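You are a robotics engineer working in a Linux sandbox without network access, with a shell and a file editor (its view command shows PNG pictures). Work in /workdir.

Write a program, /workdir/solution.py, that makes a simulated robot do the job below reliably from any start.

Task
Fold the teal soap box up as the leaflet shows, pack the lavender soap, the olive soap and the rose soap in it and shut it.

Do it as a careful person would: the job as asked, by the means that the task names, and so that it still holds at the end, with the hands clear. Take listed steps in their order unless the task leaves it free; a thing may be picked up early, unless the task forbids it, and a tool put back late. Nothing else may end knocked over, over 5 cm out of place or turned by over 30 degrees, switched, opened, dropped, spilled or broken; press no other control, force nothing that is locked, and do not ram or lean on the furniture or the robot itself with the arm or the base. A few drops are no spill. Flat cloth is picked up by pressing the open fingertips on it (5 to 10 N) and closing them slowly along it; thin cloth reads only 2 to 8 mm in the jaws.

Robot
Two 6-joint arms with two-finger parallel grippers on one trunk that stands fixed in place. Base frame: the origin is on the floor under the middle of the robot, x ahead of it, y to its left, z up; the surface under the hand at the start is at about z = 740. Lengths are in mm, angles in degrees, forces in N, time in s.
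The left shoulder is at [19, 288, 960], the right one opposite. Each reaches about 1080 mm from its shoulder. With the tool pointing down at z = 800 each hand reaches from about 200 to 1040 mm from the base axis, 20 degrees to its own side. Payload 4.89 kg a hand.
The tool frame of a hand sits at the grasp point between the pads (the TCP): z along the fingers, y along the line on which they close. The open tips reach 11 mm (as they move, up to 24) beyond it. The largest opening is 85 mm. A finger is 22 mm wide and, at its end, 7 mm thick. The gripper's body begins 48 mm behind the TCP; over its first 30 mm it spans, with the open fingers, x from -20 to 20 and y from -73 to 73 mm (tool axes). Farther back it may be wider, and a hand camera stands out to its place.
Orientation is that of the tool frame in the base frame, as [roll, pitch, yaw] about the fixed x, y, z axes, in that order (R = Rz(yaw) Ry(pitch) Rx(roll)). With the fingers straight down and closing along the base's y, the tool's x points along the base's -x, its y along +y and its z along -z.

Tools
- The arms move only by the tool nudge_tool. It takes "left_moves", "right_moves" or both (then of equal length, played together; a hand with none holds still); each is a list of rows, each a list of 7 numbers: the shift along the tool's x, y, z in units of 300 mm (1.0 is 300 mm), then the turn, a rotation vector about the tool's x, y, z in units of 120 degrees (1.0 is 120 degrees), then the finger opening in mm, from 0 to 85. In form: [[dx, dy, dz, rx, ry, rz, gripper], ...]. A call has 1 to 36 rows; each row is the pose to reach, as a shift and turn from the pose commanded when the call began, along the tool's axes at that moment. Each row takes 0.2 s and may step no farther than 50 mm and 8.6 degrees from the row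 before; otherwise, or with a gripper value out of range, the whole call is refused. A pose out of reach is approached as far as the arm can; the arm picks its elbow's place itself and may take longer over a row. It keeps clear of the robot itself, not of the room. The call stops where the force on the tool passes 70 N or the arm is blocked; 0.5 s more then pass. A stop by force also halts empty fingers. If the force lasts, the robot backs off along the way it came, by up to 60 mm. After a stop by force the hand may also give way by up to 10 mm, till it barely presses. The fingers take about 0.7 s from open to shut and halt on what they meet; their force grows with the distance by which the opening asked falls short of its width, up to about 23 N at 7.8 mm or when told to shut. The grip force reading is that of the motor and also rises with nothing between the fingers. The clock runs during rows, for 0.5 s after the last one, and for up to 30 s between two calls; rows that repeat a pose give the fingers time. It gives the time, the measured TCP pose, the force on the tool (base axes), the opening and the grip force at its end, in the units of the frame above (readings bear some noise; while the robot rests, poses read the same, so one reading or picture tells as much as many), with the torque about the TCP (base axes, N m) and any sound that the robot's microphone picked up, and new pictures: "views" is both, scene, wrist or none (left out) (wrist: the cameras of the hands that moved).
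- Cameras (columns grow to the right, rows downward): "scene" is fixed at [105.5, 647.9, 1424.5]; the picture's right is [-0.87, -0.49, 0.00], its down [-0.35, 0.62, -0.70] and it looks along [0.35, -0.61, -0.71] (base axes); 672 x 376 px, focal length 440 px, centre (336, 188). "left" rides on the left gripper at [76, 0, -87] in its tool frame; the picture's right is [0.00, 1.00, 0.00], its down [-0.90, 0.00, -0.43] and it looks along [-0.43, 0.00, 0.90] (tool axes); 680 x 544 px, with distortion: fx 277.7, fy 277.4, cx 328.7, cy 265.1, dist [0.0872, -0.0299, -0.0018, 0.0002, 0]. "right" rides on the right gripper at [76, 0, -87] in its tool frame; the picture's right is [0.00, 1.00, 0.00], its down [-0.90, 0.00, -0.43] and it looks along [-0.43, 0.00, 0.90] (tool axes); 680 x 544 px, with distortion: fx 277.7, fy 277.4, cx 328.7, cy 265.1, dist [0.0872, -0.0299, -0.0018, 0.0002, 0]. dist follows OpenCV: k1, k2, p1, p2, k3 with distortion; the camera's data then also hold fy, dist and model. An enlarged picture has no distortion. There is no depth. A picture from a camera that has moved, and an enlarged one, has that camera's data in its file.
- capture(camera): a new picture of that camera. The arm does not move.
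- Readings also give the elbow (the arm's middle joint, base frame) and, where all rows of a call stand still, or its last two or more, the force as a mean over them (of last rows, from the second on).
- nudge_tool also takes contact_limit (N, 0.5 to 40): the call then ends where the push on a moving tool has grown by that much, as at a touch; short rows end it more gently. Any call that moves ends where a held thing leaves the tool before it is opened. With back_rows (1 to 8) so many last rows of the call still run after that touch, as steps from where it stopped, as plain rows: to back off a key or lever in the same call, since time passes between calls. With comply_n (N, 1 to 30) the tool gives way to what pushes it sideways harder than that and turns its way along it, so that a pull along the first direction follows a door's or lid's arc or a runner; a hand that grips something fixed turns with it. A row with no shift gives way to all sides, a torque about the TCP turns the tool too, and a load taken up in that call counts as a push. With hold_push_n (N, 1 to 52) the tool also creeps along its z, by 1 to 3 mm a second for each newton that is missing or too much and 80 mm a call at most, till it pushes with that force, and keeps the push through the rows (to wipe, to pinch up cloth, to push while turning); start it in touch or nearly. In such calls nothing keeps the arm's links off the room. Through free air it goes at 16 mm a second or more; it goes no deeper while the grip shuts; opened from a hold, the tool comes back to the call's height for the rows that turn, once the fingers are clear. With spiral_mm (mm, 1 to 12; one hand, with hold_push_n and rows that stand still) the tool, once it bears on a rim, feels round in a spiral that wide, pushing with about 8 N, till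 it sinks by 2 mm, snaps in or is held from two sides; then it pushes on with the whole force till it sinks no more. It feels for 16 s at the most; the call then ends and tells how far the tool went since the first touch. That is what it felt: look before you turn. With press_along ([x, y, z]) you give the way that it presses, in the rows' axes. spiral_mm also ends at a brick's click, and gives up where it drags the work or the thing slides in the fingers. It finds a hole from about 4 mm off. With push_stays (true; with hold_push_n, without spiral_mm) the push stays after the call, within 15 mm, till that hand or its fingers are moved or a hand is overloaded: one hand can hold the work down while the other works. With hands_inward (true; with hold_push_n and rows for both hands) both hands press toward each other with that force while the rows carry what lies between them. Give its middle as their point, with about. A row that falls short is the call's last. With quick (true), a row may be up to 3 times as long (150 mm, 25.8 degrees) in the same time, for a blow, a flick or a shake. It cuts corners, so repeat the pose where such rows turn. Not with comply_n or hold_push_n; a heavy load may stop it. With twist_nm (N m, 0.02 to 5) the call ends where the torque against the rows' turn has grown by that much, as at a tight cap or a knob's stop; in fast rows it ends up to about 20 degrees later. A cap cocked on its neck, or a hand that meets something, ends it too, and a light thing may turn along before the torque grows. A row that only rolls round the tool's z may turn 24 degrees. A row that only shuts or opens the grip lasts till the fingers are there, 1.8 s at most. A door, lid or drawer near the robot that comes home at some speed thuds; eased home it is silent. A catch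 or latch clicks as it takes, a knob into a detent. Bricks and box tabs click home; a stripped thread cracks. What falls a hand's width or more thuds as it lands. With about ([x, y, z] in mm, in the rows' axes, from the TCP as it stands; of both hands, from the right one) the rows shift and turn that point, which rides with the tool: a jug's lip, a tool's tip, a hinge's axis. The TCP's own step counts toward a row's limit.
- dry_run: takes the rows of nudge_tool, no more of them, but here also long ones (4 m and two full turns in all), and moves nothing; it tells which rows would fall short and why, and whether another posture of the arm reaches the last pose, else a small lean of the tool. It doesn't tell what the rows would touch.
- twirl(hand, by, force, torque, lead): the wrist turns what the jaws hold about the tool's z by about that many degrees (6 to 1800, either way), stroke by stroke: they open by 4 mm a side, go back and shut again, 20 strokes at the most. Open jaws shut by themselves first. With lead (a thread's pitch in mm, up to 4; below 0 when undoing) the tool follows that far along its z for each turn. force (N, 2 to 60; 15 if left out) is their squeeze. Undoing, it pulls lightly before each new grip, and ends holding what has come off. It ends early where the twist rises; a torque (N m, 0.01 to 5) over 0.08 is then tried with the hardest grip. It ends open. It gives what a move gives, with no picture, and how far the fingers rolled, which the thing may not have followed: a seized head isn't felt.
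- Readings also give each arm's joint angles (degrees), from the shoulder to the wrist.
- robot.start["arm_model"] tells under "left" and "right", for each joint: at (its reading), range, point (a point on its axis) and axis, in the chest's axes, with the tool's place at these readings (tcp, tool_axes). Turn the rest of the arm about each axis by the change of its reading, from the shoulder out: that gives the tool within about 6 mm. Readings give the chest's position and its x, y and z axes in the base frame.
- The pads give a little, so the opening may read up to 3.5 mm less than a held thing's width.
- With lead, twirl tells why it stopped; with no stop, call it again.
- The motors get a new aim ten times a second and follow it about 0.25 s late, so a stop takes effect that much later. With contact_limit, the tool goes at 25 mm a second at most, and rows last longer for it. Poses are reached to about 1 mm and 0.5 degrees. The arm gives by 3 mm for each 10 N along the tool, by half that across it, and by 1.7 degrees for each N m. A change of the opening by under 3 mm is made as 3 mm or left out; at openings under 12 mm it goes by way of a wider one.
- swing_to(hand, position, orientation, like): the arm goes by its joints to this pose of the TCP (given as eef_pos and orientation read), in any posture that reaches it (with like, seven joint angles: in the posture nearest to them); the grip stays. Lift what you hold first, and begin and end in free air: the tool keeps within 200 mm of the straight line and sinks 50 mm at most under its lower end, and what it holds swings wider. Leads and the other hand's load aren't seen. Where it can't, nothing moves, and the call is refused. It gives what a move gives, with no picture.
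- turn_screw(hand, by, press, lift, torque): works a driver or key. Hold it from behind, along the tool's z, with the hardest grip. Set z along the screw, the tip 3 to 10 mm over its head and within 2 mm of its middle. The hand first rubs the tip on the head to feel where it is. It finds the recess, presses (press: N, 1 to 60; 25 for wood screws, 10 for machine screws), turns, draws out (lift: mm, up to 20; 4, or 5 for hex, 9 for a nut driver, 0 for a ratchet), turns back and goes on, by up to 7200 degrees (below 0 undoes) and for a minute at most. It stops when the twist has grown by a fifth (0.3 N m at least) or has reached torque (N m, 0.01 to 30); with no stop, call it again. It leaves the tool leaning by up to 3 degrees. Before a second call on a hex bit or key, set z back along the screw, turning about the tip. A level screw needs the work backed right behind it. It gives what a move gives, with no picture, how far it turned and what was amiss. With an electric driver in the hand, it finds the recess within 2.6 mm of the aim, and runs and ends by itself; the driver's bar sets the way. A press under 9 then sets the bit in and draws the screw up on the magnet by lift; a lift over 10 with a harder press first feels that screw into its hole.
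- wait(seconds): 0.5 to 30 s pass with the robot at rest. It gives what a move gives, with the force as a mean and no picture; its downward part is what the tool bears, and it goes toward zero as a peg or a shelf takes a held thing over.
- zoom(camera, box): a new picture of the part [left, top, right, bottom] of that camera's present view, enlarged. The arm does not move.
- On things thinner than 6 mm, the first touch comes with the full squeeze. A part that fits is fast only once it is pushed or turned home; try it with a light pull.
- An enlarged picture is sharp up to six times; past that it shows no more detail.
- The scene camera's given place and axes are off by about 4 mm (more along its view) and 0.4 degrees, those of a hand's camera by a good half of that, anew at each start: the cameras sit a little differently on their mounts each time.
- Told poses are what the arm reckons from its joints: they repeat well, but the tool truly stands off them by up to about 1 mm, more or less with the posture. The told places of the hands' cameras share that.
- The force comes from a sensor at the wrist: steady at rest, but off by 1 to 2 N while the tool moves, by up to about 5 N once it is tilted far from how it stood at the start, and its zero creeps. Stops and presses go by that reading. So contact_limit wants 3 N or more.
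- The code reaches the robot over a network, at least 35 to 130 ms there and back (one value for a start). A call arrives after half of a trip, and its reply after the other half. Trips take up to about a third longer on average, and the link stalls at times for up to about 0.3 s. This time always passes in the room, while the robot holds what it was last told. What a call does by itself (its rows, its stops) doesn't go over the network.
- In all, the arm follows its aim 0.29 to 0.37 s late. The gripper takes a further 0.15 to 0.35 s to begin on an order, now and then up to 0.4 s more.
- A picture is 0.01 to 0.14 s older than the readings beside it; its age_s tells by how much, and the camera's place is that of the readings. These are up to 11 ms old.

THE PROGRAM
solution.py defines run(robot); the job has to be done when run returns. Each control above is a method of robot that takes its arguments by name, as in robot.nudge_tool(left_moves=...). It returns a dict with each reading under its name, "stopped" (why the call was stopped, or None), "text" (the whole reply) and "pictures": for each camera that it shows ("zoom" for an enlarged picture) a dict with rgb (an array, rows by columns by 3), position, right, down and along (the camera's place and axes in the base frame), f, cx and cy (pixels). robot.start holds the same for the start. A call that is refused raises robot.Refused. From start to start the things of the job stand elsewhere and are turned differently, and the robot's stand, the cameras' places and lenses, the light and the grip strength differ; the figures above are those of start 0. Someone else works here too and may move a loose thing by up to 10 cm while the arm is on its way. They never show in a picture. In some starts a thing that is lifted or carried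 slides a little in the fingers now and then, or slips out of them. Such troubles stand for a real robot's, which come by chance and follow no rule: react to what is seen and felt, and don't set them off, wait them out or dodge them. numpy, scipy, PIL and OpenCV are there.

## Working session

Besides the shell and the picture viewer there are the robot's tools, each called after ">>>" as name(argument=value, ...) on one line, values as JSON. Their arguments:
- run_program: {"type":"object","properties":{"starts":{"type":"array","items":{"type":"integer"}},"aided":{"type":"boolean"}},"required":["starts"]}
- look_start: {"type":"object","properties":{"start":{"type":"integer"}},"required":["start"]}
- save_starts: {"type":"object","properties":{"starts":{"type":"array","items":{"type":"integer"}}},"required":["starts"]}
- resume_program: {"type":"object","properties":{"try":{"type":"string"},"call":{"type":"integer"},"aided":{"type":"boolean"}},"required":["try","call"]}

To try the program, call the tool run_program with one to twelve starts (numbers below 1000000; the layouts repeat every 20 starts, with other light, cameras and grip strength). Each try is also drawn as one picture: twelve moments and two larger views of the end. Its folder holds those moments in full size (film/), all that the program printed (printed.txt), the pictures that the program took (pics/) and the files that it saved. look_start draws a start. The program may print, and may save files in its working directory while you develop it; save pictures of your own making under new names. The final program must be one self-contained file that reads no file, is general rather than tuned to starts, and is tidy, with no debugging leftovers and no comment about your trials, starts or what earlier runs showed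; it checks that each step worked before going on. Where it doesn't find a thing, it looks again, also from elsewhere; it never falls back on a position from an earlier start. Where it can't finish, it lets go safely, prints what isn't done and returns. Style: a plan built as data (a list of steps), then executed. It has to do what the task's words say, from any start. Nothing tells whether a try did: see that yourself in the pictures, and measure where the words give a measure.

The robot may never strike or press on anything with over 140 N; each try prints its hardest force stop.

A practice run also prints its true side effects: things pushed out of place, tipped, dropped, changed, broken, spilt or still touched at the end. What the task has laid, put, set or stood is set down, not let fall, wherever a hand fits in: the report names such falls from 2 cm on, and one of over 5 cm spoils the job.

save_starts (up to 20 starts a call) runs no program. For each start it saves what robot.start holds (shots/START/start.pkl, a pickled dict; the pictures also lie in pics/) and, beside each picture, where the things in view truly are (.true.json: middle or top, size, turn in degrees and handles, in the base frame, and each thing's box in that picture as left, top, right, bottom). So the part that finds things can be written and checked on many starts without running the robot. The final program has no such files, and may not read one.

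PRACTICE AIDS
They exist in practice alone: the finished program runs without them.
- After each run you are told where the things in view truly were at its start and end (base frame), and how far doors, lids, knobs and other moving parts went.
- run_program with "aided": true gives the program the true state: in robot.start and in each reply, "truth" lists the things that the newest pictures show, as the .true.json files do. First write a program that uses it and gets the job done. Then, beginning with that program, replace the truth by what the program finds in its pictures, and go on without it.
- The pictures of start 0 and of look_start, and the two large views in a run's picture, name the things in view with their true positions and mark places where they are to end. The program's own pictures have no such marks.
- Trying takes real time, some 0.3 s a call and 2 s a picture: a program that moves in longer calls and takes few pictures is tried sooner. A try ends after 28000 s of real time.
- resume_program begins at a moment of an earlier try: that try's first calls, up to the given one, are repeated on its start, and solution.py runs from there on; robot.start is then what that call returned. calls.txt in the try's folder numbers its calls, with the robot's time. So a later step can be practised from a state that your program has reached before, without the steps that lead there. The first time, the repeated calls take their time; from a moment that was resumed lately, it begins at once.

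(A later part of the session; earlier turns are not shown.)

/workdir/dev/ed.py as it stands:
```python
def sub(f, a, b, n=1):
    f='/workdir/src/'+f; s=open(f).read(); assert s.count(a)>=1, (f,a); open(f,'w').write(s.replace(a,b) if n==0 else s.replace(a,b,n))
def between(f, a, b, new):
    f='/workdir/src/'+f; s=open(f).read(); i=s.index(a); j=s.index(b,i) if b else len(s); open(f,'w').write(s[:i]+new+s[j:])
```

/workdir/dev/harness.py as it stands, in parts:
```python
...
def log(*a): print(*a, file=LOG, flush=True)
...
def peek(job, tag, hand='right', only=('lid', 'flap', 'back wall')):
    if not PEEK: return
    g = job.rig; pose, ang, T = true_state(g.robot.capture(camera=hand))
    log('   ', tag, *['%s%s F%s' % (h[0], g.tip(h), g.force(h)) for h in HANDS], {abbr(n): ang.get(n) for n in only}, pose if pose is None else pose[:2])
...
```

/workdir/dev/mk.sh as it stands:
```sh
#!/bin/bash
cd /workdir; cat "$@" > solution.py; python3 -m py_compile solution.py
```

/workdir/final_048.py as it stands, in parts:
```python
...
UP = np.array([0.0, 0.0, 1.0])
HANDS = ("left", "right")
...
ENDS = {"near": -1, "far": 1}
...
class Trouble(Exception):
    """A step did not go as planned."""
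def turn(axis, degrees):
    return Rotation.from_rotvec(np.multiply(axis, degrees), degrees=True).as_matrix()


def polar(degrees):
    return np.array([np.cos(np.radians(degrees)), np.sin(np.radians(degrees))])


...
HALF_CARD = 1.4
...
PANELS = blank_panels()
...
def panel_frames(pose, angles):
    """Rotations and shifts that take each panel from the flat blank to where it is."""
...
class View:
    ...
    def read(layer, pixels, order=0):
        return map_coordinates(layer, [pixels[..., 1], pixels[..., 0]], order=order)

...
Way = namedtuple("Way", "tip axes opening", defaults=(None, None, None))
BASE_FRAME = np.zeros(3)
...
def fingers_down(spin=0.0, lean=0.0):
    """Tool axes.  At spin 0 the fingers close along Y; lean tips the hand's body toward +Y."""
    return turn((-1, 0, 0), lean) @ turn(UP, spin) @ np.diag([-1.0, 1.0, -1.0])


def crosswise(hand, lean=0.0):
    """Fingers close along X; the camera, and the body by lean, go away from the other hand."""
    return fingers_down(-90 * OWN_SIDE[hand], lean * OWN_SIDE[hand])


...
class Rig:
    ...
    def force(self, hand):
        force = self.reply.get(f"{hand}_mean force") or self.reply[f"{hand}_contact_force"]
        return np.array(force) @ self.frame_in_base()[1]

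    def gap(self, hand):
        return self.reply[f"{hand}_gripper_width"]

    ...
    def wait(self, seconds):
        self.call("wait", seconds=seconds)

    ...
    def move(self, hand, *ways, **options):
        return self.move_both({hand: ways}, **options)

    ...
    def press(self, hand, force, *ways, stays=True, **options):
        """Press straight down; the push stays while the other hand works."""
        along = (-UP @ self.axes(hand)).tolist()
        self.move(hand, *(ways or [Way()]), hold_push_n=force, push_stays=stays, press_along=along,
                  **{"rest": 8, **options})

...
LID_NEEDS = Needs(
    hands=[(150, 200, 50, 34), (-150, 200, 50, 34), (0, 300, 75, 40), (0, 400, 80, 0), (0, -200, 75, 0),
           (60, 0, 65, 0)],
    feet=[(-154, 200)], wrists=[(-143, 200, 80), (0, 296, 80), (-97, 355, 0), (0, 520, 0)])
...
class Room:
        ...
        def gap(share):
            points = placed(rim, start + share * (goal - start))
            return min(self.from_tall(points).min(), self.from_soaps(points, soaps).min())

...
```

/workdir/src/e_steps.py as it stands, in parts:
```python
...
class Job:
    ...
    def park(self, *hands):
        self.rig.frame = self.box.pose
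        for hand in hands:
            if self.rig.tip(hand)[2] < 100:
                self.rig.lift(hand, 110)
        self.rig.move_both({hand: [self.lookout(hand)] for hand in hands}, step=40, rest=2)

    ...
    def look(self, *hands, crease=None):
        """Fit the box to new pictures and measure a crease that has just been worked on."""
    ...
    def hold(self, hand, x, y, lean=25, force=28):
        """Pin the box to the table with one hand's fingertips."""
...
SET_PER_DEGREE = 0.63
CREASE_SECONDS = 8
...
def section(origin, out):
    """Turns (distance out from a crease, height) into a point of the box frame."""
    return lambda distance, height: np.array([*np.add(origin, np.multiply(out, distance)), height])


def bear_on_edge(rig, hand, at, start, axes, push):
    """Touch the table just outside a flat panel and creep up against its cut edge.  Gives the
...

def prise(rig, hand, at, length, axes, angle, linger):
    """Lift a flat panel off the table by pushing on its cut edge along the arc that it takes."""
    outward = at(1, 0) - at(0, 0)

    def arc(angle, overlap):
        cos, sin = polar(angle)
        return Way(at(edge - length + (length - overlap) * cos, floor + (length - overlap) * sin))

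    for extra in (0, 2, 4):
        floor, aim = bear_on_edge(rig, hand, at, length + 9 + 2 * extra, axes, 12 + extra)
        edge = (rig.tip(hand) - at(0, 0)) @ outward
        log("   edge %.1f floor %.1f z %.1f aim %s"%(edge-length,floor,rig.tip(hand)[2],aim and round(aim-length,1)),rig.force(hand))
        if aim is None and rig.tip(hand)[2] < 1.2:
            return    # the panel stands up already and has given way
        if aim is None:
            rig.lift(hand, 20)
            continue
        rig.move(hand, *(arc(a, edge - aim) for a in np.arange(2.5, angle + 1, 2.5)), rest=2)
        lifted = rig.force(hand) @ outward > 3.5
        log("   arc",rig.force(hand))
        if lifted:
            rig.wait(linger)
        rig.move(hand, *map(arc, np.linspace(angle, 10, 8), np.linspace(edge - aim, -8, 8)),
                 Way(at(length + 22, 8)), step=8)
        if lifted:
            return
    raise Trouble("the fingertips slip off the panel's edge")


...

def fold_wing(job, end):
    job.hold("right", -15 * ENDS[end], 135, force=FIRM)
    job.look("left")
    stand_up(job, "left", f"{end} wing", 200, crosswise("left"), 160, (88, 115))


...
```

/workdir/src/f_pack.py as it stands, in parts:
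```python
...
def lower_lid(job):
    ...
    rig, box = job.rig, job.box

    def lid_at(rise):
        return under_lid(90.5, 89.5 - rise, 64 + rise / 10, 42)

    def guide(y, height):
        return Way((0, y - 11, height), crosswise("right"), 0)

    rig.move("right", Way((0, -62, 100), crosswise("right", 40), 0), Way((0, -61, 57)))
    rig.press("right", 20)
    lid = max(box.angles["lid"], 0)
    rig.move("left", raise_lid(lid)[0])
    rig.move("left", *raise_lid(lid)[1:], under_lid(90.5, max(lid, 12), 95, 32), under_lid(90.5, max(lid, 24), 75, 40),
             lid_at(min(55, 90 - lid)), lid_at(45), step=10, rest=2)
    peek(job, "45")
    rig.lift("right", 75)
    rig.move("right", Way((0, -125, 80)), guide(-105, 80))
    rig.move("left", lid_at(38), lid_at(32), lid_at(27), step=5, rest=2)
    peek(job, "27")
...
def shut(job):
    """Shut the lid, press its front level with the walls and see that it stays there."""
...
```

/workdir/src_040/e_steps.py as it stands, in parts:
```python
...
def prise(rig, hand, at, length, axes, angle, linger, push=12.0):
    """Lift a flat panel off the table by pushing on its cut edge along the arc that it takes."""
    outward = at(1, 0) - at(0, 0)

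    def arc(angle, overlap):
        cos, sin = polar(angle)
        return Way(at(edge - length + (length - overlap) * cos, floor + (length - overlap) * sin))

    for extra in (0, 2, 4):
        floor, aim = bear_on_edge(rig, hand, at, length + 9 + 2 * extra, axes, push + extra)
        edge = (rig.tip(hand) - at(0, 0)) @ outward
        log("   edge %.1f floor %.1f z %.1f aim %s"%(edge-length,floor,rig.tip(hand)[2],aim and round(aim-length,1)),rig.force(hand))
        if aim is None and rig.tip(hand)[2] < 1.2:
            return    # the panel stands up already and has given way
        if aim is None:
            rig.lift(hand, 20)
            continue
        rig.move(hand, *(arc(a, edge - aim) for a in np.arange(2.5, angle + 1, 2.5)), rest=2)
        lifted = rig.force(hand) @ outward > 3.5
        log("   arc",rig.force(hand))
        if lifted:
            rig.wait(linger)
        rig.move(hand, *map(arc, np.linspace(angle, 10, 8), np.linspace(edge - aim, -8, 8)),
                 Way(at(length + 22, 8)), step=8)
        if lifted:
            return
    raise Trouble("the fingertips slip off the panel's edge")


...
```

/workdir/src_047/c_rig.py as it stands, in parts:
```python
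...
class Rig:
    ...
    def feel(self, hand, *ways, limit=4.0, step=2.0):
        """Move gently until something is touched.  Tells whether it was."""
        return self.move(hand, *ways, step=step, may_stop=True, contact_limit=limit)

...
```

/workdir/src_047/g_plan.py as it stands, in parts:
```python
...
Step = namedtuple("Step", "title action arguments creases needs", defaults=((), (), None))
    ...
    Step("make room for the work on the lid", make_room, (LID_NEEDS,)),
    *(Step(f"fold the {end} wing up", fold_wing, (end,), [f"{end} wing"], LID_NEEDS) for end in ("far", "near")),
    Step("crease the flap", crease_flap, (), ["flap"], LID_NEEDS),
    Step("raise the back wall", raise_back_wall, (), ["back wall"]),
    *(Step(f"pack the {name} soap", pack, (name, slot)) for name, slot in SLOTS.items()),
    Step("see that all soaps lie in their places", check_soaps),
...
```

View /tmp/sheet.png

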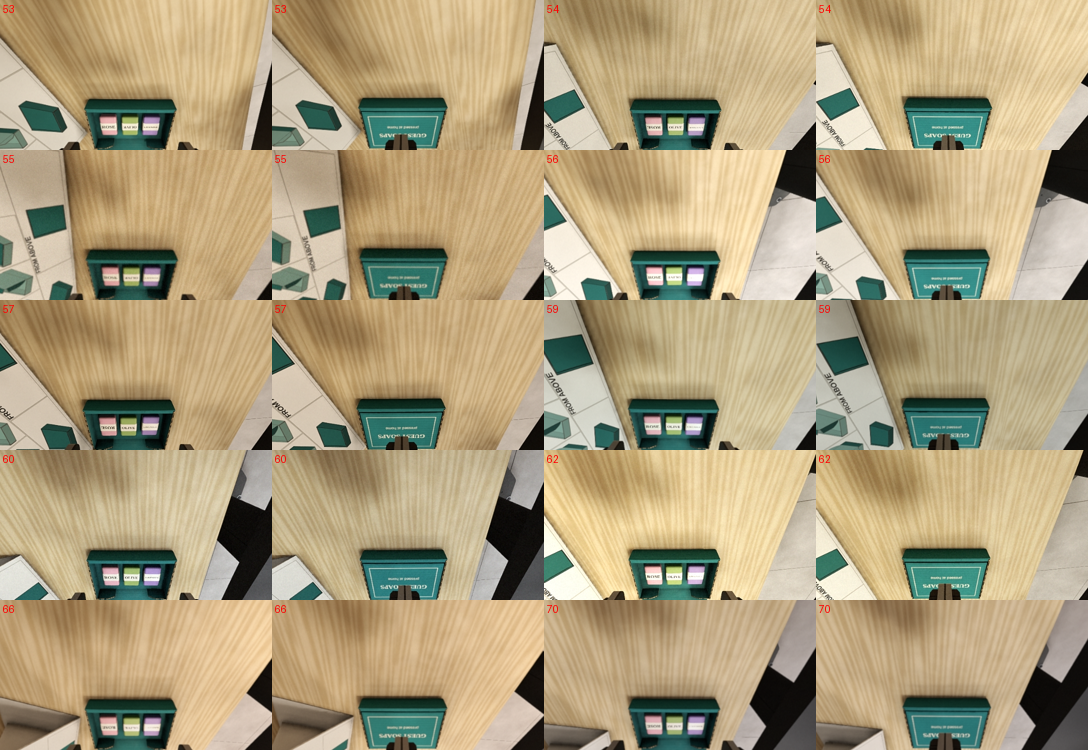

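```bash
cd /workdir; ls pics | head; grep -l zoom runs/*/calls.txt | head; ls runs/00[1-3]*/pics | grep -i zoom | head
```

```text
run036: hovering 0.7 above table makes the finger ride over the card edge (BAD, keep tip on table). slide_by_side works precisely
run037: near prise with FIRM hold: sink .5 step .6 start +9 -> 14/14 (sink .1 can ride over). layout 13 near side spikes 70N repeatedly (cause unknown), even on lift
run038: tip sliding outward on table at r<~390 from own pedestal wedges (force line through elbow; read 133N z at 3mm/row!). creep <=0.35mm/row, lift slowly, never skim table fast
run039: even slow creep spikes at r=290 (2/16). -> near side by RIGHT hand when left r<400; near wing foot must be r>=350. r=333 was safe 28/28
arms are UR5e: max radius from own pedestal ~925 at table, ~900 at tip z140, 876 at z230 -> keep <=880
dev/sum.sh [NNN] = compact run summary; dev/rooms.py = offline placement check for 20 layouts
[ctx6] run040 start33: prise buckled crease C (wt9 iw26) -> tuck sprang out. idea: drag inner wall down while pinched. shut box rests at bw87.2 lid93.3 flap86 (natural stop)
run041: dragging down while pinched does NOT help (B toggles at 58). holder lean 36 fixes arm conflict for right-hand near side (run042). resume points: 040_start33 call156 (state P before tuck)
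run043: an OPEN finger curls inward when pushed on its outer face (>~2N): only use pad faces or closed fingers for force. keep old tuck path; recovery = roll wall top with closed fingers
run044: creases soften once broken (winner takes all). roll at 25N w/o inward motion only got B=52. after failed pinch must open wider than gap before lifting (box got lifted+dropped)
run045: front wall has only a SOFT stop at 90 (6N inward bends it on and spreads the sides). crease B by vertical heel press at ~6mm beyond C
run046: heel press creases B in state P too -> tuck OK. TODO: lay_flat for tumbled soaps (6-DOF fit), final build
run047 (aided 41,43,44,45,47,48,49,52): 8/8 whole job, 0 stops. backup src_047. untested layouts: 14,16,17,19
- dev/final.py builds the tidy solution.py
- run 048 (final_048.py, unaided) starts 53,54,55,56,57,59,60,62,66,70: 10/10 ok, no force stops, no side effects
runs/002_start10/calls.txt
runs/003_start10/calls.txt
runs/004_start10/calls.txt
runs/005_start10/calls.txt
runs/006_start10/calls.txt
runs/007_start10/calls.txt
002_zoom.png
```

```bash
cd /workdir && ls runs/00[1-3]*/ runs/00[1-3]*/pics | head -70; ls /tmp/*.png | head -40
```

```text
runs/002_start10/:
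calls.txt
film.png
out.pkl
pics
printed.txt
solution.py

runs/002_start10/pics:
002_zoom.png

runs/003_start10/:
calls.txt
film.png
out.pkl
printed.txt
solution.py
/tmp/a.png
/tmp/b.png
/tmp/c.png
/tmp/o.png
/tmp/scene_0.png
/tmp/scene_1.png
/tmp/sheet.png
```

View /workdir/runs/002_start10/pics/002_zoom.png

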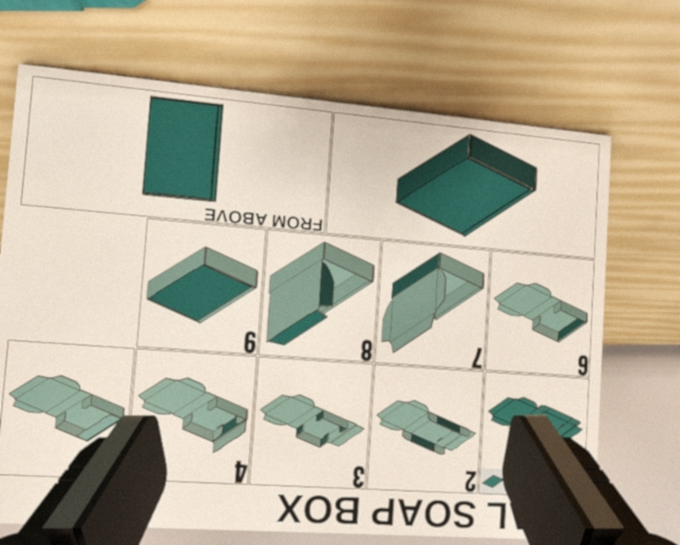

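```bash
cd /workdir && cp -r src src_048
python3 - <<'E'
exec(open('dev/ed.py').read())
between('e_steps.py','def fold_wing(job, end):',None,'''def hold_front(job):
    """Pin the tray by the top of its front wall, which leaves the room over it to the left hand."""
    job.rig.move("right", Way((0, -62, 100), crosswise("right", 40), 0), Way((0, -61, 57)))
    job.rig.press("right", 20)


def raise_back_wall(job):
    """Lift the lid by its far edge, then push it upright from behind to set the back wall's crease."""
    rig, box = job.rig, job.box
    at, length = section((0, 71.5), (0, 1)), 215

    def behind(angle):
        return Way(at(*(length - 13) * polar(angle) + (8, 0)), crosswise("left", np.interp(angle, (30, 100), (40, 20))), 0)

    job.hold("right", 0, -15)
    job.look("left")
    for push in (7, 9, 11):
        if box.angles["back wall"] + 0.8 * box.angles["lid"] > 9:
            break
        floor, aim = bear_on_edge(rig, "left", at, length + 9, fingers_down(), push)
        edge = rig.tip("left")[1] - 71.5
        log("   edge %.1f floor %.1f aim %s"%(edge-length,floor,aim and round(aim-length,1)),rig.force("left"))
        if aim is not None:
            def arc(angle, overlap):
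                cos, sin = polar(angle)
                return Way(at(edge - length + (length - overlap) * cos, floor + (length - overlap) * sin))
            rig.move("left", *(arc(a, edge - aim) for a in np.arange(1, 15, 1)), rest=2)
            peek(job, "15")
            rig.move("left", *(arc(a, edge - aim) for a in np.arange(15, 41, 2)), rest=2)
            peek(job, "40")
            rig.wait(4)
            rig.move("left", *map(arc, np.linspace(40, 8, 10), np.linspace(edge - aim, -12, 10)), step=12)
        job.park("left")
        box.angles["lid"] = 3.0
        job.look("left", crease="back wall")
    rig.move("left", Way(at(length + 45, 90), crosswise("left", 40), 0), Way(at(length + 25, 16)))
    rig.move("left", *map(behind, np.linspace(5, 101, 25)), rest=2)
    peek(job, "up")
    rig.wait(CREASE_SECONDS)
    rig.move("left", *map(behind, np.linspace(101, 40, 12)), Way(at(length + 10, 135)))
    job.park(*HANDS)
    job.look(*HANDS, crease="back wall")
    if box.angles["back wall"] < 35:
        raise Trouble("the back wall has not come up")


def with_panel(angles, name, tip, axes, opening):
    """A way that is given in the flat blank, carried along with a panel as the creases are folded."""
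    spin, shift = (part[list(PANELS).index(name)] for part in panel_frames(BASE_FRAME, angles))
    return Way(spin @ tip + shift, spin @ axes, opening)


def bend_in_pinch(job, name, tip, axes, bend, sink=0.0):
    """Pinch a panel of the raised lid and turn it about its crease, the lid sinking so far meanwhile."""
    rig, angles = job.rig, job.box.angles
    now, rest = angles[name], SET_PER_DEGREE * bend - 5

    def way(angle, opening=0, off=0.0):
        sunk = angles["back wall"] - sink * np.clip((angle - rest) / (bend - rest), 0, 1)
        return with_panel({**angles, name: angle, "back wall": sunk}, name, tip - off * axes[:, 2], axes, opening)

    rig.move("left", way(now, 30, 100), way(now, 30, 40))
    rig.move("left", way(now, 30), step=10)
    rig.move("left", way(now), rest=4)
    peek(job, "grip %.1f" % rig.gap("left"), only=(name, "lid", "flap", "back wall"))
    try:
        rig.move("left", *map(way, np.linspace(now, bend, 24)), rest=2)
        peek(job, "bent %.1f" % rig.gap("left"), only=(name, "lid", "flap", "back wall"))
        rig.wait(CREASE_SECONDS)
        rig.move("left", *map(way, np.linspace(bend, rest, 10)), rest=1)
    finally:
        rig.move("left", Way(opening=24), rest=3)
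        rig.move("left", Way(rig.tip("left") - 80 * rig.axes("left")[:, 2]))


def fold_wing(job, end):
    """Turn a wing up in a pinch, then squeeze it toward the lid so that it rests at a right angle."""
    rig, angles, name, sign = job.rig, job.box.angles, f"{end} wing", ENDS[end]
    axes = turn(UP, -22 * sign) @ fingers_down(0, 90)

    def way(out, front, behind=2.0, off=0.0):
        tip = np.array([sign * (106 + out), 207, (front - behind) / 2])
        return with_panel(angles, "lid", tip - off * axes[:, 2], axes, front + behind)

    job.hold("right", 0, -15)
    job.look("left")
    if angles[name] < 55:
        bend_in_pinch(job, name, np.array([sign * 125, 205, 0]), axes, 120)
        job.park("left")
        job.look("left", crease=name)
    bend = 153
    for _ in range(3):
        if not 55 <= angles[name] < 88:
            break
        sweep = [way(*(27 * polar(angle))) for angle in np.linspace(95, bend, 6)]
        rig.move("left", way(26, 26, 10, 100), way(26, 26, 10, 40))
        rig.move("left", way(26, 26, 10), way(8, 26, 6), step=10)
        rig.move("left", *sweep, step=3, rest=3)
        peek(job, "squeezed %.1f" % rig.gap("left"), only=(name, "lid", "flap", "back wall"))
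        rig.wait(CREASE_SECONDS)
        rig.move("left", *sweep[::-1], way(18, 28, 8), step=5)
        rig.move("left", way(18, 28, 8, 80))
        job.park("left")
        job.look("left", crease=name)
        bend += np.clip((90 - angles[name]) / SET_PER_DEGREE, 0, 8)
    if not 85 <= angles[name] <= 115:
        raise Trouble(f"the {name} rests at {angles[name]:.0f} degrees")


def crease_flap(job):
    """The flap is only bent to a right angle: what spring is left in it holds the lid shut."""
    angles = job.box.angles
    job.park("right")
    hold_front(job)
    job.look("left")
    if angles["flap"] < 38:
        bend_in_pinch(job, "flap", np.array([20, 264, 0]), fingers_down(0, 90), 90, sink=8)
    job.park(*HANDS)
    job.look(*HANDS, crease="flap")
    if not 35 <= angles["flap"] <= 75:
        raise Trouble(f"the flap rests at {angles['flap']:.0f} degrees")


def under_lid(back, lid, distance, lean):
    """The way of the left fingertips against the lid's outer face, that far from its crease."""
    normal = polar(back + lid - 90)
    stand_off = HALF_CARD + 4 + 7 * abs(polar(-lean) @ normal) - 4 * (polar(90 - lean) @ normal)
    spot = (71.5, HALF_CARD) + 45.2 * polar(back) + distance * polar(back + lid) + stand_off * normal
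    return Way((0, *spot), crosswise("left", lean), 0)


def raise_lid(lid):
    """The ways that take the lid, from behind, up to where the back wall stands."""
    return [Way((0, 300, 45), crosswise("left", 45), 0), Way((0, 255, 42)),
            *(under_lid(back, lid + 3, 108, np.interp(back + lid, (45, 90, 130), (45, 25, 42)))
              for back in np.linspace(30, 90, 9))]
''')
sub('f_pack.py','''    rig.move("right", Way((0, -62, 100), crosswise("right", 40), 0), Way((0, -61, 57)))
    rig.press("right", 20)
''','''    hold_front(job)
''')
between('g_plan.py','''    *(Step(f"fold the {end} wing up"''','''    *(Step(f"pack the''','''    Step("raise the back wall", raise_back_wall, (), ["back wall", "lid"], LID_NEEDS),
    *(Step(f"fold the {end} wing in", fold_wing, (end,), [f"{end} wing"], LID_NEEDS) for end in ("far", "near")),
    Step("crease the flap", crease_flap, (), ["flap"], LID_NEEDS),
''')
E
cat > dev/once.py <<'E'
ATTEMPTS = 1
E
grep -A1 -E "^1[12] " runs/047_start4[13]/log.txt | head -20; dev/res.py 047_start41 12 15; dev/mk.sh src/*.py dev/harness.py dev/_state.py dev/once.py
```

```text
runs/047_start41/log.txt:11 make_room t461.0
runs/047_start41/log.txt:12 fold_wing t462.7
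runs/047_start41/log.txt-   edge 4.2 floor -0.6 z -0.3 aim 0.0 [11.2  1.2  0.6]
--
runs/047_start43/log.txt:11 make_room t473.3
runs/047_start43/log.txt:12 fold_wing t474.9
runs/047_start43/log.txt-   edge 3.9 floor -0.2 z 2.2 aim -0.3 [11.9  0.8 -0.4]
047_start41 462.7 [('182', '462.7', 'nudge_tool'), ('183', '462.8', 'capture'), ('184', '462.9', 'capture')]
```

>>> resume_program(try="047_start41", call=184, aided=true)

```text
start 41: the program ran to its end; ended at 618 s after 56 calls; force stops 0; side effects: wr gift box is still touched; picture: runs/049_start41/film.png
truly, at the start (base frame, mm): teal soap box middle [602.0, 139.0, 741.0], turned -2.0 degrees; lavender soap middle [445.0, -235.0, 749.0], turned -113.0 degrees; teal soap box inside top [602.0, 141.0, 743.0], turned -2.0 degrees; olive soap middle [505.0, -77.0, 749.0], turned 75.0 degrees; rose soap middle [629.0, -114.0, 749.0], turned 95.0 degrees; teal soap box right lid wing middle [723.0, 321.0, 741.0], turned to 0.0 degrees (shut 90.0, open 0.0); teal soap box lid middle [609.0, 322.0, 741.0], turned to -0.0 degrees (shut 90.0, open 0.0); teal soap box lid flap middle [612.0, 407.0, 741.0], turned to 0.0 degrees (shut 90.0, open 0.0); teal soap box right back ear middle [729.0, 228.0, 741.0], turned to 0.0 degrees (shut 90.0, open 0.0); teal soap box back wall middle [605.0, 234.0, 741.0], turned to -0.0 degrees (shut 90.0, open 0.0); teal soap box left lid wing middle [495.0, 329.0, 741.0], turned to 0.0 degrees (shut 90.0, open 0.0); box leaflet middle [906.0, 167.0, 873.0], turned -87.0 degrees; teal soap box right side middle [726.0, 135.0, 741.0], turned to 0.0 degrees (shut 90.0, open 0.0); teal soap box left back ear middle [482.0, 237.0, 741.0], turned to 0.0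 degrees (shut 90.0, open 0.0); teal soap box inner wall middle [597.0, -6.0, 741.0], turned to 0.0 degrees (shut 90.0, open 0.0); teal soap box left side middle [478.0, 144.0, 741.0], turned to 0.0 degrees (shut 90.0, open 0.0)
truly, at the end (base frame, mm): teal soap box middle [596.0, 162.0, 741.0], turned -1.0 degrees; lavender soap middle [445.0, -235.0, 749.0], turned -113.0 degrees; teal soap box inside top [596.0, 163.0, 743.0], turned -1.0 degrees; olive soap middle [505.0, -77.0, 749.0], turned 75.0 degrees; rose soap middle [629.0, -114.0, 749.0], turned 95.0 degrees; teal soap box inner wall middle [595.0, 97.0, 765.0], turned to 91.4 degrees (shut 90.0, open 0.0); teal soap box front wall middle [594.0, 90.0, 764.0], turned to 89.3 degrees (shut 90.0, open 0.0); teal soap box wall top middle [595.0, 93.0, 787.0], turned to 87.7 degrees (shut 90.0, open 0.0); teal soap box right front ear middle [668.0, 91.0, 764.0], turned to 89.6 degrees (shut 90.0, open 0.0); teal soap box left front ear middle [521.0, 95.0, 764.0], turned to 89.6 degrees (shut 90.0, open 0.0); teal soap box right side middle [698.0, 159.0, 764.0], turned to 89.1 degrees (shut 90.0, open 0.0); teal soap box left side middle [494.0, 164.0, 764.0], turned to 89.1 degrees (shut 90.0, open 0.0); teal soap box back wall middle [599.0, 249.0, 757.0], turned to 44.9 degrees (shut 90.0, open 0.0); teal soap box left back ear middle [522.0, 230.0, 764.0], turned to 92.9 degrees (shut 90.0, open 0.0); teal soap box right back ear middle [674.0, 227.0, 764.0], turned to 91.5 degrees (shut 90.0, open 0.0); teal soap box lid flap middle [602.0, 371.0, 881.0], turned to 1.5 degrees (shut 90.0, open 0.0)
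truly, parts that move: teal soap box right lid wing turns from 90 (shut) to 0 (open) degrees: 0 at the start, 0 to 0.1 on the way, 0.1 at the end; teal soap box lid turns from 90 (shut) to 0 (open) degrees: -0 at the start, -4.4 to 14 on the way, 0.5 at the end; teal soap box lid flap turns from 90 (shut) to 0 (open) degrees: 0 at the start, 0 to 2.7 on the way, 1.5 at the end; teal soap box right back ear turns from 90 (shut) to 0 (open) degrees: 0 at the start, -27.9 to 155.4 on the way, 91.5 at the end; teal soap box back wall turns from 90 (shut) to 0 (open) degrees: -0 at the start, -0 to 90.6 on the way, 44.9 at the end; teal soap box left lid wing turns from 90 (shut) to 0 (open) degrees: 0 at the start, 0 to 0 on the way, -0 at the end; teal soap box right side turns from 90 (shut) to 0 (open) degrees: 0 at the start, 0 to 146.6 on the way, 89.1 at the end; teal soap box left back ear turns from 90 (shut) to 0 (open) degrees: 0 at the start, -27.9 to 155.9 on the way, 92.9 at the end
fold the far wing in: the box does not look as expected
```

```bash
cd /workdir && sed -E 's/ +/ /g' runs/049_start41/log.txt | cut -c1-230; ls runs/049_start41 runs/049_start41/pics | tail -30; tail -15 runs/049_start41/calls.txt
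```

```text
12 raise_back_wall t462.9
 edge 6.0 floor -0.5 aim 3.6 [-2. 6.2 1.4]
 15 l[ 0.2 285.6 51. ] F[0. 4.7 0.1] r[ -0.2 -14.4 6.9] F[-6.2 -4.4 29.2] {'lid': 8.1, 'flap': 1.3, 'bw': None} [595. 162.]
 40 l[ 0.3 243.4 132.8] F[-0.5 0.7 -0. ] r[ -0.1 -14.3 6.9] F[-6. -4.1 29.2] {'lid': None, 'flap': 0.7, 'bw': 1.1} [595. 162.]
 L2 0.98 bw=1/1.1 
 edge 4.7 floor -0.3 aim 2.7 [0.2 7.9 0.8]
 15 l[ 0. 284. 51.1] F[ 0.3 3.9 -0.2] r[ -0.8 -15.3 7. ] F[-3.3 -2.3 26.7] {'lid': 6.9, 'flap': 0.7, 'bw': None} [595. 162.]
 40 l[ -0.4 241. 133.5] F[2.1 2.8 0.1] r[ -0.8 -15.3 7. ] F[-3.3 -2.3 26.8] {'lid': None, 'flap': 2.6, 'bw': 28.1} [595. 162.]
 L3 0.96 bw=7/7.9 
 edge 9.7 floor -0.4 aim 5 [ 0.9 16.8 0.7]
 15 l[ 0.3 287.8 51.8] F[ 0.3 11.2 2.7] r[ -0.5 -16.2 6.8] F[-3.5 -4.7 28.8] {'lid': 3.0, 'flap': 2.7, 'bw': None} [596. 161.]
 40 l[ 0. 244.5 132. ] F[0.8 3.5 0.9] r[ -0.4 -16.2 6.8] F[-3.4 -4.6 28.8] {'lid': None, 'flap': 2.7, 'bw': 29.0} [596. 161.]
 L4 0.96 bw=8/9.1 
 up l[ 0.3 40.4 198.7] F[0.7 0.9 0.1] r[ -0.4 -15.2 6.8] F[-2.8 -3.6 28.8] {'lid': 14.0, 'flap': 1.8, 'bw': 90.6} [596. 161.]
 L6 0.82 e[0.7 2.1 0.3] bw=46/9.1 
13 fold_wing t607.4
 L7 0.40 
TROUBLE the box does not look as expected
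end {'iw': 91.4, 'FW': 89.3, 'wt': 87.7, 'ffe': 89.6, 'nfe': 89.6, 'fs': 89.1, 'ns': 89.1, 'nbe': 92.9, 'fbe': 91.5, 'bw': 44.9, 'lid': 0.5, 'flap': 1.5, 'fw': 0.1, 'nw': -0.0}
224_right.json
224_right.png
228_left.json
228_left.png
235_right.json
235_right.png
237_right.json
237_right.png
243_left.json
243_left.png
249_right.json
249_right.png
251_right.json
251_right.png
257_left.json
257_left.png
262_right.json
262_right.png
264_right.json
264_right.png
270_left.json
270_left.png
274_right.json
274_right.png
280_left.json
280_left.png
281_right.json
281_right.png
285_left.json
285_left.png
226 580.0 s capture
227 583.5 s nudge_tool
228 589.0 s nudge_tool
229 590.5 s nudge_tool
230 590.5 s capture
231 599.1 s wait
232 602.8 s nudge_tool
233 605.3 s nudge_tool
234 607.4 s nudge_tool
235 607.5 s capture
236 607.6 s capture
237 610.7 s nudge_tool
238 615.2 s nudge_tool
239 617.7 s nudge_tool
240 617.7 s capture
```

```bash
cd /workdir && cat dev/ov.py dev/off.py; python3 - <<'E'
from PIL import Image
a=[Image.open('/workdir/runs/049_start41/pics/%s.png'%n).convert('RGB').crop((0,0,680,420)).resize((510,315)) for n in ('280_left','285_left')]
im=Image.new('RGB',(1020,315)); im.paste(a[0],(0,0)); im.paste(a[1],(510,0)); im.save('/tmp/a.png')
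E
```

```text
exec(open('/workdir/dev/off.py').read())
def load(run,n):
    d=pickle.load(open('/workdir/runs/%s/look%03d.pkl'%(run,n),'rb'))
    views=[View(p,h,d['mounts']) for h,p,t in d['views']]
    b=Box(); b.pose=d['before'][0].copy(); b.angles=dict(d['before'][1])
    tp=[t[0] for h,p,t in d['views'] if t[0] is not None]
    return b,views,d,(tp[0] if tp else None)
def overlay(b,v,scale=1.5,span=2.5):
    im=cv2.resize(v.lens['rgb'][:330,:,::-1].copy(),None,fx=scale,fy=scale,interpolation=cv2.INTER_CUBIC)
    idx,_,px,nm=v.rim_in_sight(b.frames()); off=v.edges_near(px,nm,span)
    for p,o in zip(px,off): cv2.circle(im,tuple(np.int32((p+.5)*scale)),1,(0,255,255) if np.isfinite(o) else (0,0,255),-1)
    return im
import sys,pickle,time,glob,os; sys.path.insert(0,'/workdir/dev')
exec(''.join(open(f).read() for f in sorted(glob.glob('/workdir/src/[a-d]_*.py'))))
from lay import truth,boxpose,rect
np.set_printoptions(precision=2,suppress=True,linewidth=200)
```

View /tmp/a.png

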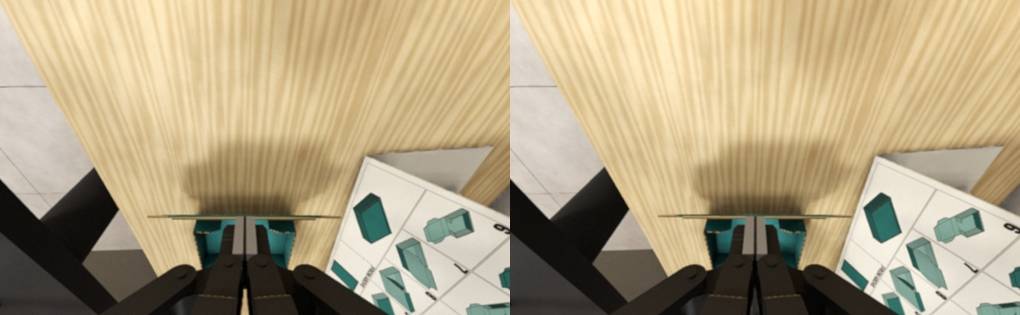

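```bash
cd /workdir && python3 - <<'E'
exec(open('dev/ed.py').read())
sub('e_steps.py','''def prise(rig, hand, at, length, axes, angle, linger):
    """Lift a flat panel off the table by pushing on its cut edge along the arc that it takes."""''','''def prise(rig, hand, at, length, axes, angle, linger, push=12, resistance=3.5):
    """Lift a flat panel off the table by pushing on its cut edge along the arc that it takes.
    It has come along if it still pushes back with that resistance at the end."""''')
sub('e_steps.py','axes, 12 + extra)','axes, push + extra)')
sub('e_steps.py','@ outward > 3.5','@ outward > resistance')
between('e_steps.py','''    def behind(angle):''','''    job.look(*HANDS, crease="back wall")''','''    def behind(angle):
        lean = np.interp(angle, (30, 100), (40, 20))
        return Way(at(*(length - 13) * polar(angle) + (8, 0)), crosswise("left", lean), 0)

    job.hold("right", 0, -15)
    job.look("left")
    if box.angles["back wall"] + box.angles["lid"] < 7:
        prise(rig, "left", at, length, fingers_down(), 45, linger=4, push=10, resistance=1.5)
        job.park("left")
        box.angles["lid"] = 1.0
        job.look("left", crease="back wall")
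        if box.angles["back wall"] < 5:
            raise Trouble("the lid has not come off the table")
    rig.move("left", Way(at(length + 45, 90), crosswise("left", 40), 0), Way(at(length + 25, 16)))
    rig.move("left", *map(behind, np.linspace(5, 101, 25)), rest=2)
    peek(job, "up")
    rig.wait(CREASE_SECONDS)
    rig.move("left", *map(behind, np.linspace(101, 40, 12)), Way(at(length + 10, 135)))
    box.angles["back wall"] = 45.0
    job.park(*HANDS)
''')
E
dev/mk.sh src/*.py dev/harness.py dev/_state.py dev/once.py
cat > dev/lg.sh <<'E'
#!/bin/bash
d=${1:-$(ls /workdir/runs | tail -1)}; sed -E "s/ +/ /g; s/'//g; s/\[ /[/g; s/ r\[[^]]*\] F\[[^]]*\]//" /workdir/runs/$d/log.txt | grep -v '^end' | cut -c1-200
E
chmod +x dev/lg.sh
```

```text
(no output)
```

>>> resume_program(try="047_start41", call=184, aided=true)

```text
start 41: the program ran to its end; ended at 537 s after 25 calls; force stops 0; side effects: wr gift box is still touched; picture: runs/050_start41/film.png
truly, at the start (base frame, mm): teal soap box middle [602.0, 139.0, 741.0], turned -2.0 degrees; lavender soap middle [445.0, -235.0, 749.0], turned -113.0 degrees; teal soap box inside top [602.0, 141.0, 743.0], turned -2.0 degrees; olive soap middle [505.0, -77.0, 749.0], turned 75.0 degrees; rose soap middle [629.0, -114.0, 749.0], turned 95.0 degrees; teal soap box right lid wing middle [723.0, 321.0, 741.0], turned to 0.0 degrees (shut 90.0, open 0.0); teal soap box lid middle [609.0, 322.0, 741.0], turned to -0.0 degrees (shut 90.0, open 0.0); teal soap box lid flap middle [612.0, 407.0, 741.0], turned to 0.0 degrees (shut 90.0, open 0.0); teal soap box right back ear middle [729.0, 228.0, 741.0], turned to 0.0 degrees (shut 90.0, open 0.0); teal soap box back wall middle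 [605.0, 234.0, 741.0], turned to -0.0 degrees (shut 90.0, open 0.0); teal soap box left lid wing middle [495.0, 329.0, 741.0], turned to 0.0 degrees (shut 90.0, open 0.0); box leaflet middle [906.0, 167.0, 873.0], turned -87.0 degrees; teal soap box right side middle [726.0, 135.0, 741.0], turned to 0.0 degrees (shut 90.0, open 0.0); teal soap box left back ear middle [482.0, 237.0, 741.0], turned to 0.0 degrees (shut 90.0, open 0.0); teal soap box inner wall middle [597.0, -6.0, 741.0], turned to 0.0 degrees (shut 90.0, open 0.0); teal soap box left side middle [478.0, 144.0, 741.0], turned to 0.0 degrees (shut 90.0, open 0.0)
truly, at the end (base frame, mm): teal soap box middle [595.0, 162.0, 741.0], turned -1.0 degrees; lavender soap middle [445.0, -235.0, 749.0], turned -113.0 degrees; olive soap middle [505.0, -77.0, 749.0], turned 75.0 degrees; teal soap box inner wall middle [594.0, 97.0, 765.0], turned to 91.4 degrees (shut 90.0, open 0.0); teal soap box front wall middle [594.0, 90.0, 764.0], turned to 89.3 degrees (shut 90.0, open 0.0); teal soap box wall top middle [594.0, 94.0, 787.0], turned to 87.7 degrees (shut 90.0, open 0.0); teal soap box lid flap middle [602.0, 430.0, 747.0], turned to 1.1 degrees (shut 90.0, open 0.0); teal soap box right front ear middle [667.0, 92.0, 764.0], turned to 89.6 degrees (shut 90.0, open 0.0); teal soap box left front ear middle [520.0, 95.0, 764.0], turned to 89.6 degrees (shut 90.0, open 0.0); teal soap box right side middle [697.0, 160.0, 764.0], turned to 89.1 degrees (shut 90.0, open 0.0); teal soap box left side middle [493.0, 165.0, 764.0], turned to 89.1 degrees (shut 90.0, open 0.0); teal soap box left back ear middle [521.0, 231.0, 764.0], turned to 93.0 degrees (shut 90.0, open 0.0); teal soap box right back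 ear middle [673.0, 228.0, 764.0], turned to 91.6 degrees (shut 90.0, open 0.0); teal soap box back wall middle [598.0, 256.0, 742.0], turned to 0.4 degrees (shut 90.0, open 0.0); teal soap box lid middle [600.0, 345.0, 744.0], turned to 1.5 degrees (shut 90.0, open 0.0); teal soap box left lid wing middle [486.0, 351.0, 744.0], turned to 0.1 degrees (shut 90.0, open 0.0)
truly, parts that move: teal soap box right lid wing turns from 90 (shut) to 0 (open) degrees: 0 at the start, 0 to 0 on the way, 0 at the end; teal soap box lid turns from 90 (shut) to 0 (open) degrees: -0 at the start, -0 to 2.6 on the way, 1.5 at the end; teal soap box lid flap turns from 90 (shut) to 0 (open) degrees: 0 at the start, 0 to 1.1 on the way, 1.1 at the end; teal soap box right back ear turns from 90 (shut) to 0 (open) degrees: 0 at the start, 0 to 91.6 on the way, 91.6 at the end; teal soap box back wall turns from 90 (shut) to 0 (open) degrees: -0 at the start, -0 to 0.9 on the way, 0.4 at the end; teal soap box left lid wing turns from 90 (shut) to 0 (open) degrees: 0 at the start, 0 to 0.1 on the way, 0.1 at the end; teal soap box right side turns from 90 (shut) to 0 (open) degrees: 0 at the start, 0 to 89.1 on the way, 89.1 at the end; teal soap box left back ear turns from 90 (shut) to 0 (open) degrees: 0 at the start, 0 to 93 on the way, 93 at the end
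raise the back wall: the fingertips slip off the panel's edge
```

```bash
cd /workdir && dev/lg.sh
```

```text
12 raise_back_wall t462.9
 edge 5.6 floor -0.6 z -0.5 aim 3.3 [-1.3 10.1 1. ]
 arc [-0.2 0.8 0. ]
 edge 12.8 floor -0.3 z -0.2 aim 9 [0. 13.2 0.9]
 arc [0. 0.5 -0.2]
 edge 12.0 floor -0.7 z -0.6 aim 8.0 [-0.2 14. 0.4]
 arc [-0.4 0.5 -0.2]
TROUBLE the fingertips slip off the panels edge
```

```bash
cd /workdir
python3 - <<'E'
exec(open('dev/ed.py').read())
sub('e_steps.py','''def prise(rig, hand, at, length, axes, angle, linger, push=12, resistance=3.5):
    """Lift a flat panel off the table by pushing on its cut edge along the arc that it takes.
    It has come along if it still pushes back with that resistance at the end."""''','''def prise(rig, hand, at, length, axes, angle, linger):
    """Lift a flat panel off the table by pushing on its cut edge along the arc that it takes."""''')
sub('e_steps.py','axes, push + extra)','axes, 12 + extra)')
sub('e_steps.py','@ outward > resistance','@ outward > 3.5')
between('e_steps.py','''def raise_back_wall(job):''','''def with_panel''','''def start_back_crease(job):
    """Pin the back wall and tip the tray toward it, so that the lid comes off the table."""
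    rig, box = job.rig, job.box
    hinge = np.array([0, 71.5, HALF_CARD])

    def way(angle, opening=0, rise=0.0):
        tilt = turn((-1, 0, 0), angle)
        return Way(hinge + tilt @ ((-101.5, 0, 27 + rise) - hinge), tilt @ crosswise("right", 35), opening)

    if box.angles["back wall"] > 15:
        return
    job.hold("left", 0, 100, lean=42, force=24)
    job.look("right")
    rig.move("right", way(0, 22, 80), way(0, 22, 35))
    if rig.feel("right", way(0, 22), limit=6, step=5):
        raise Trouble("the fingers do not get astride the side")
    rig.move("right", way(0), rest=4)
    peek(job, "grip %.1f" % rig.gap("right"), hand="left")
    rig.move("right", *map(way, np.linspace(3, 50, 16)), rest=2)
    log("   tipped", rig.force("right"), rig.force("left"))
    rig.wait(6)
    rig.move("right", *map(way, np.linspace(47, 22, 8)), rest=2)
    job.park("left")
    rig.move("right", *map(way, np.linspace(20, 0, 11)), rest=2)
    log("   down", rig.force("right"))
    rig.move("right", way(0, 22), rest=3)
    box.angles["back wall"] = 25.0
    job.park(*HANDS)
    job.look(*HANDS, crease="back wall")
    if box.angles["back wall"] <= 15:
        raise Trouble("the lid has not come off the table")


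def raise_back_wall(job):
    """Push the lid upright from behind to set the back wall's crease."""
    rig, box = job.rig, job.box
    at, length = section((0, 71.5), (0, 1)), 215

    def behind(angle):
        lean = np.interp(angle, (30, 100), (42, 20))
        return Way(at(*(length - 13) * polar(angle) + (8, 0)), crosswise("left", lean), 0)

    start_back_crease(job)
    job.hold("right", 0, -15)
    job.look("left")
    rig.move("left", Way(at(length + 45, 200), crosswise("left", 42), 0), Way(at(length + 35, 40)))
    rig.move("left", *map(behind, np.linspace(12, 101, 23)), rest=2)
    peek(job, "up")
    rig.wait(CREASE_SECONDS)
    rig.move("left", *map(behind, np.linspace(101, 38, 12)), Way(at(length + 10, 130)), Way(at(length + 10, 220)))
    box.angles["back wall"] = 45.0
    job.park(*HANDS)
    job.look(*HANDS, crease="back wall")
    if box.angles["back wall"] < 35:
        raise Trouble("the back wall has not come up")


''')
E
dev/mk.sh src/*.py dev/harness.py dev/_state.py dev/once.py
```

```text
(no output)
```

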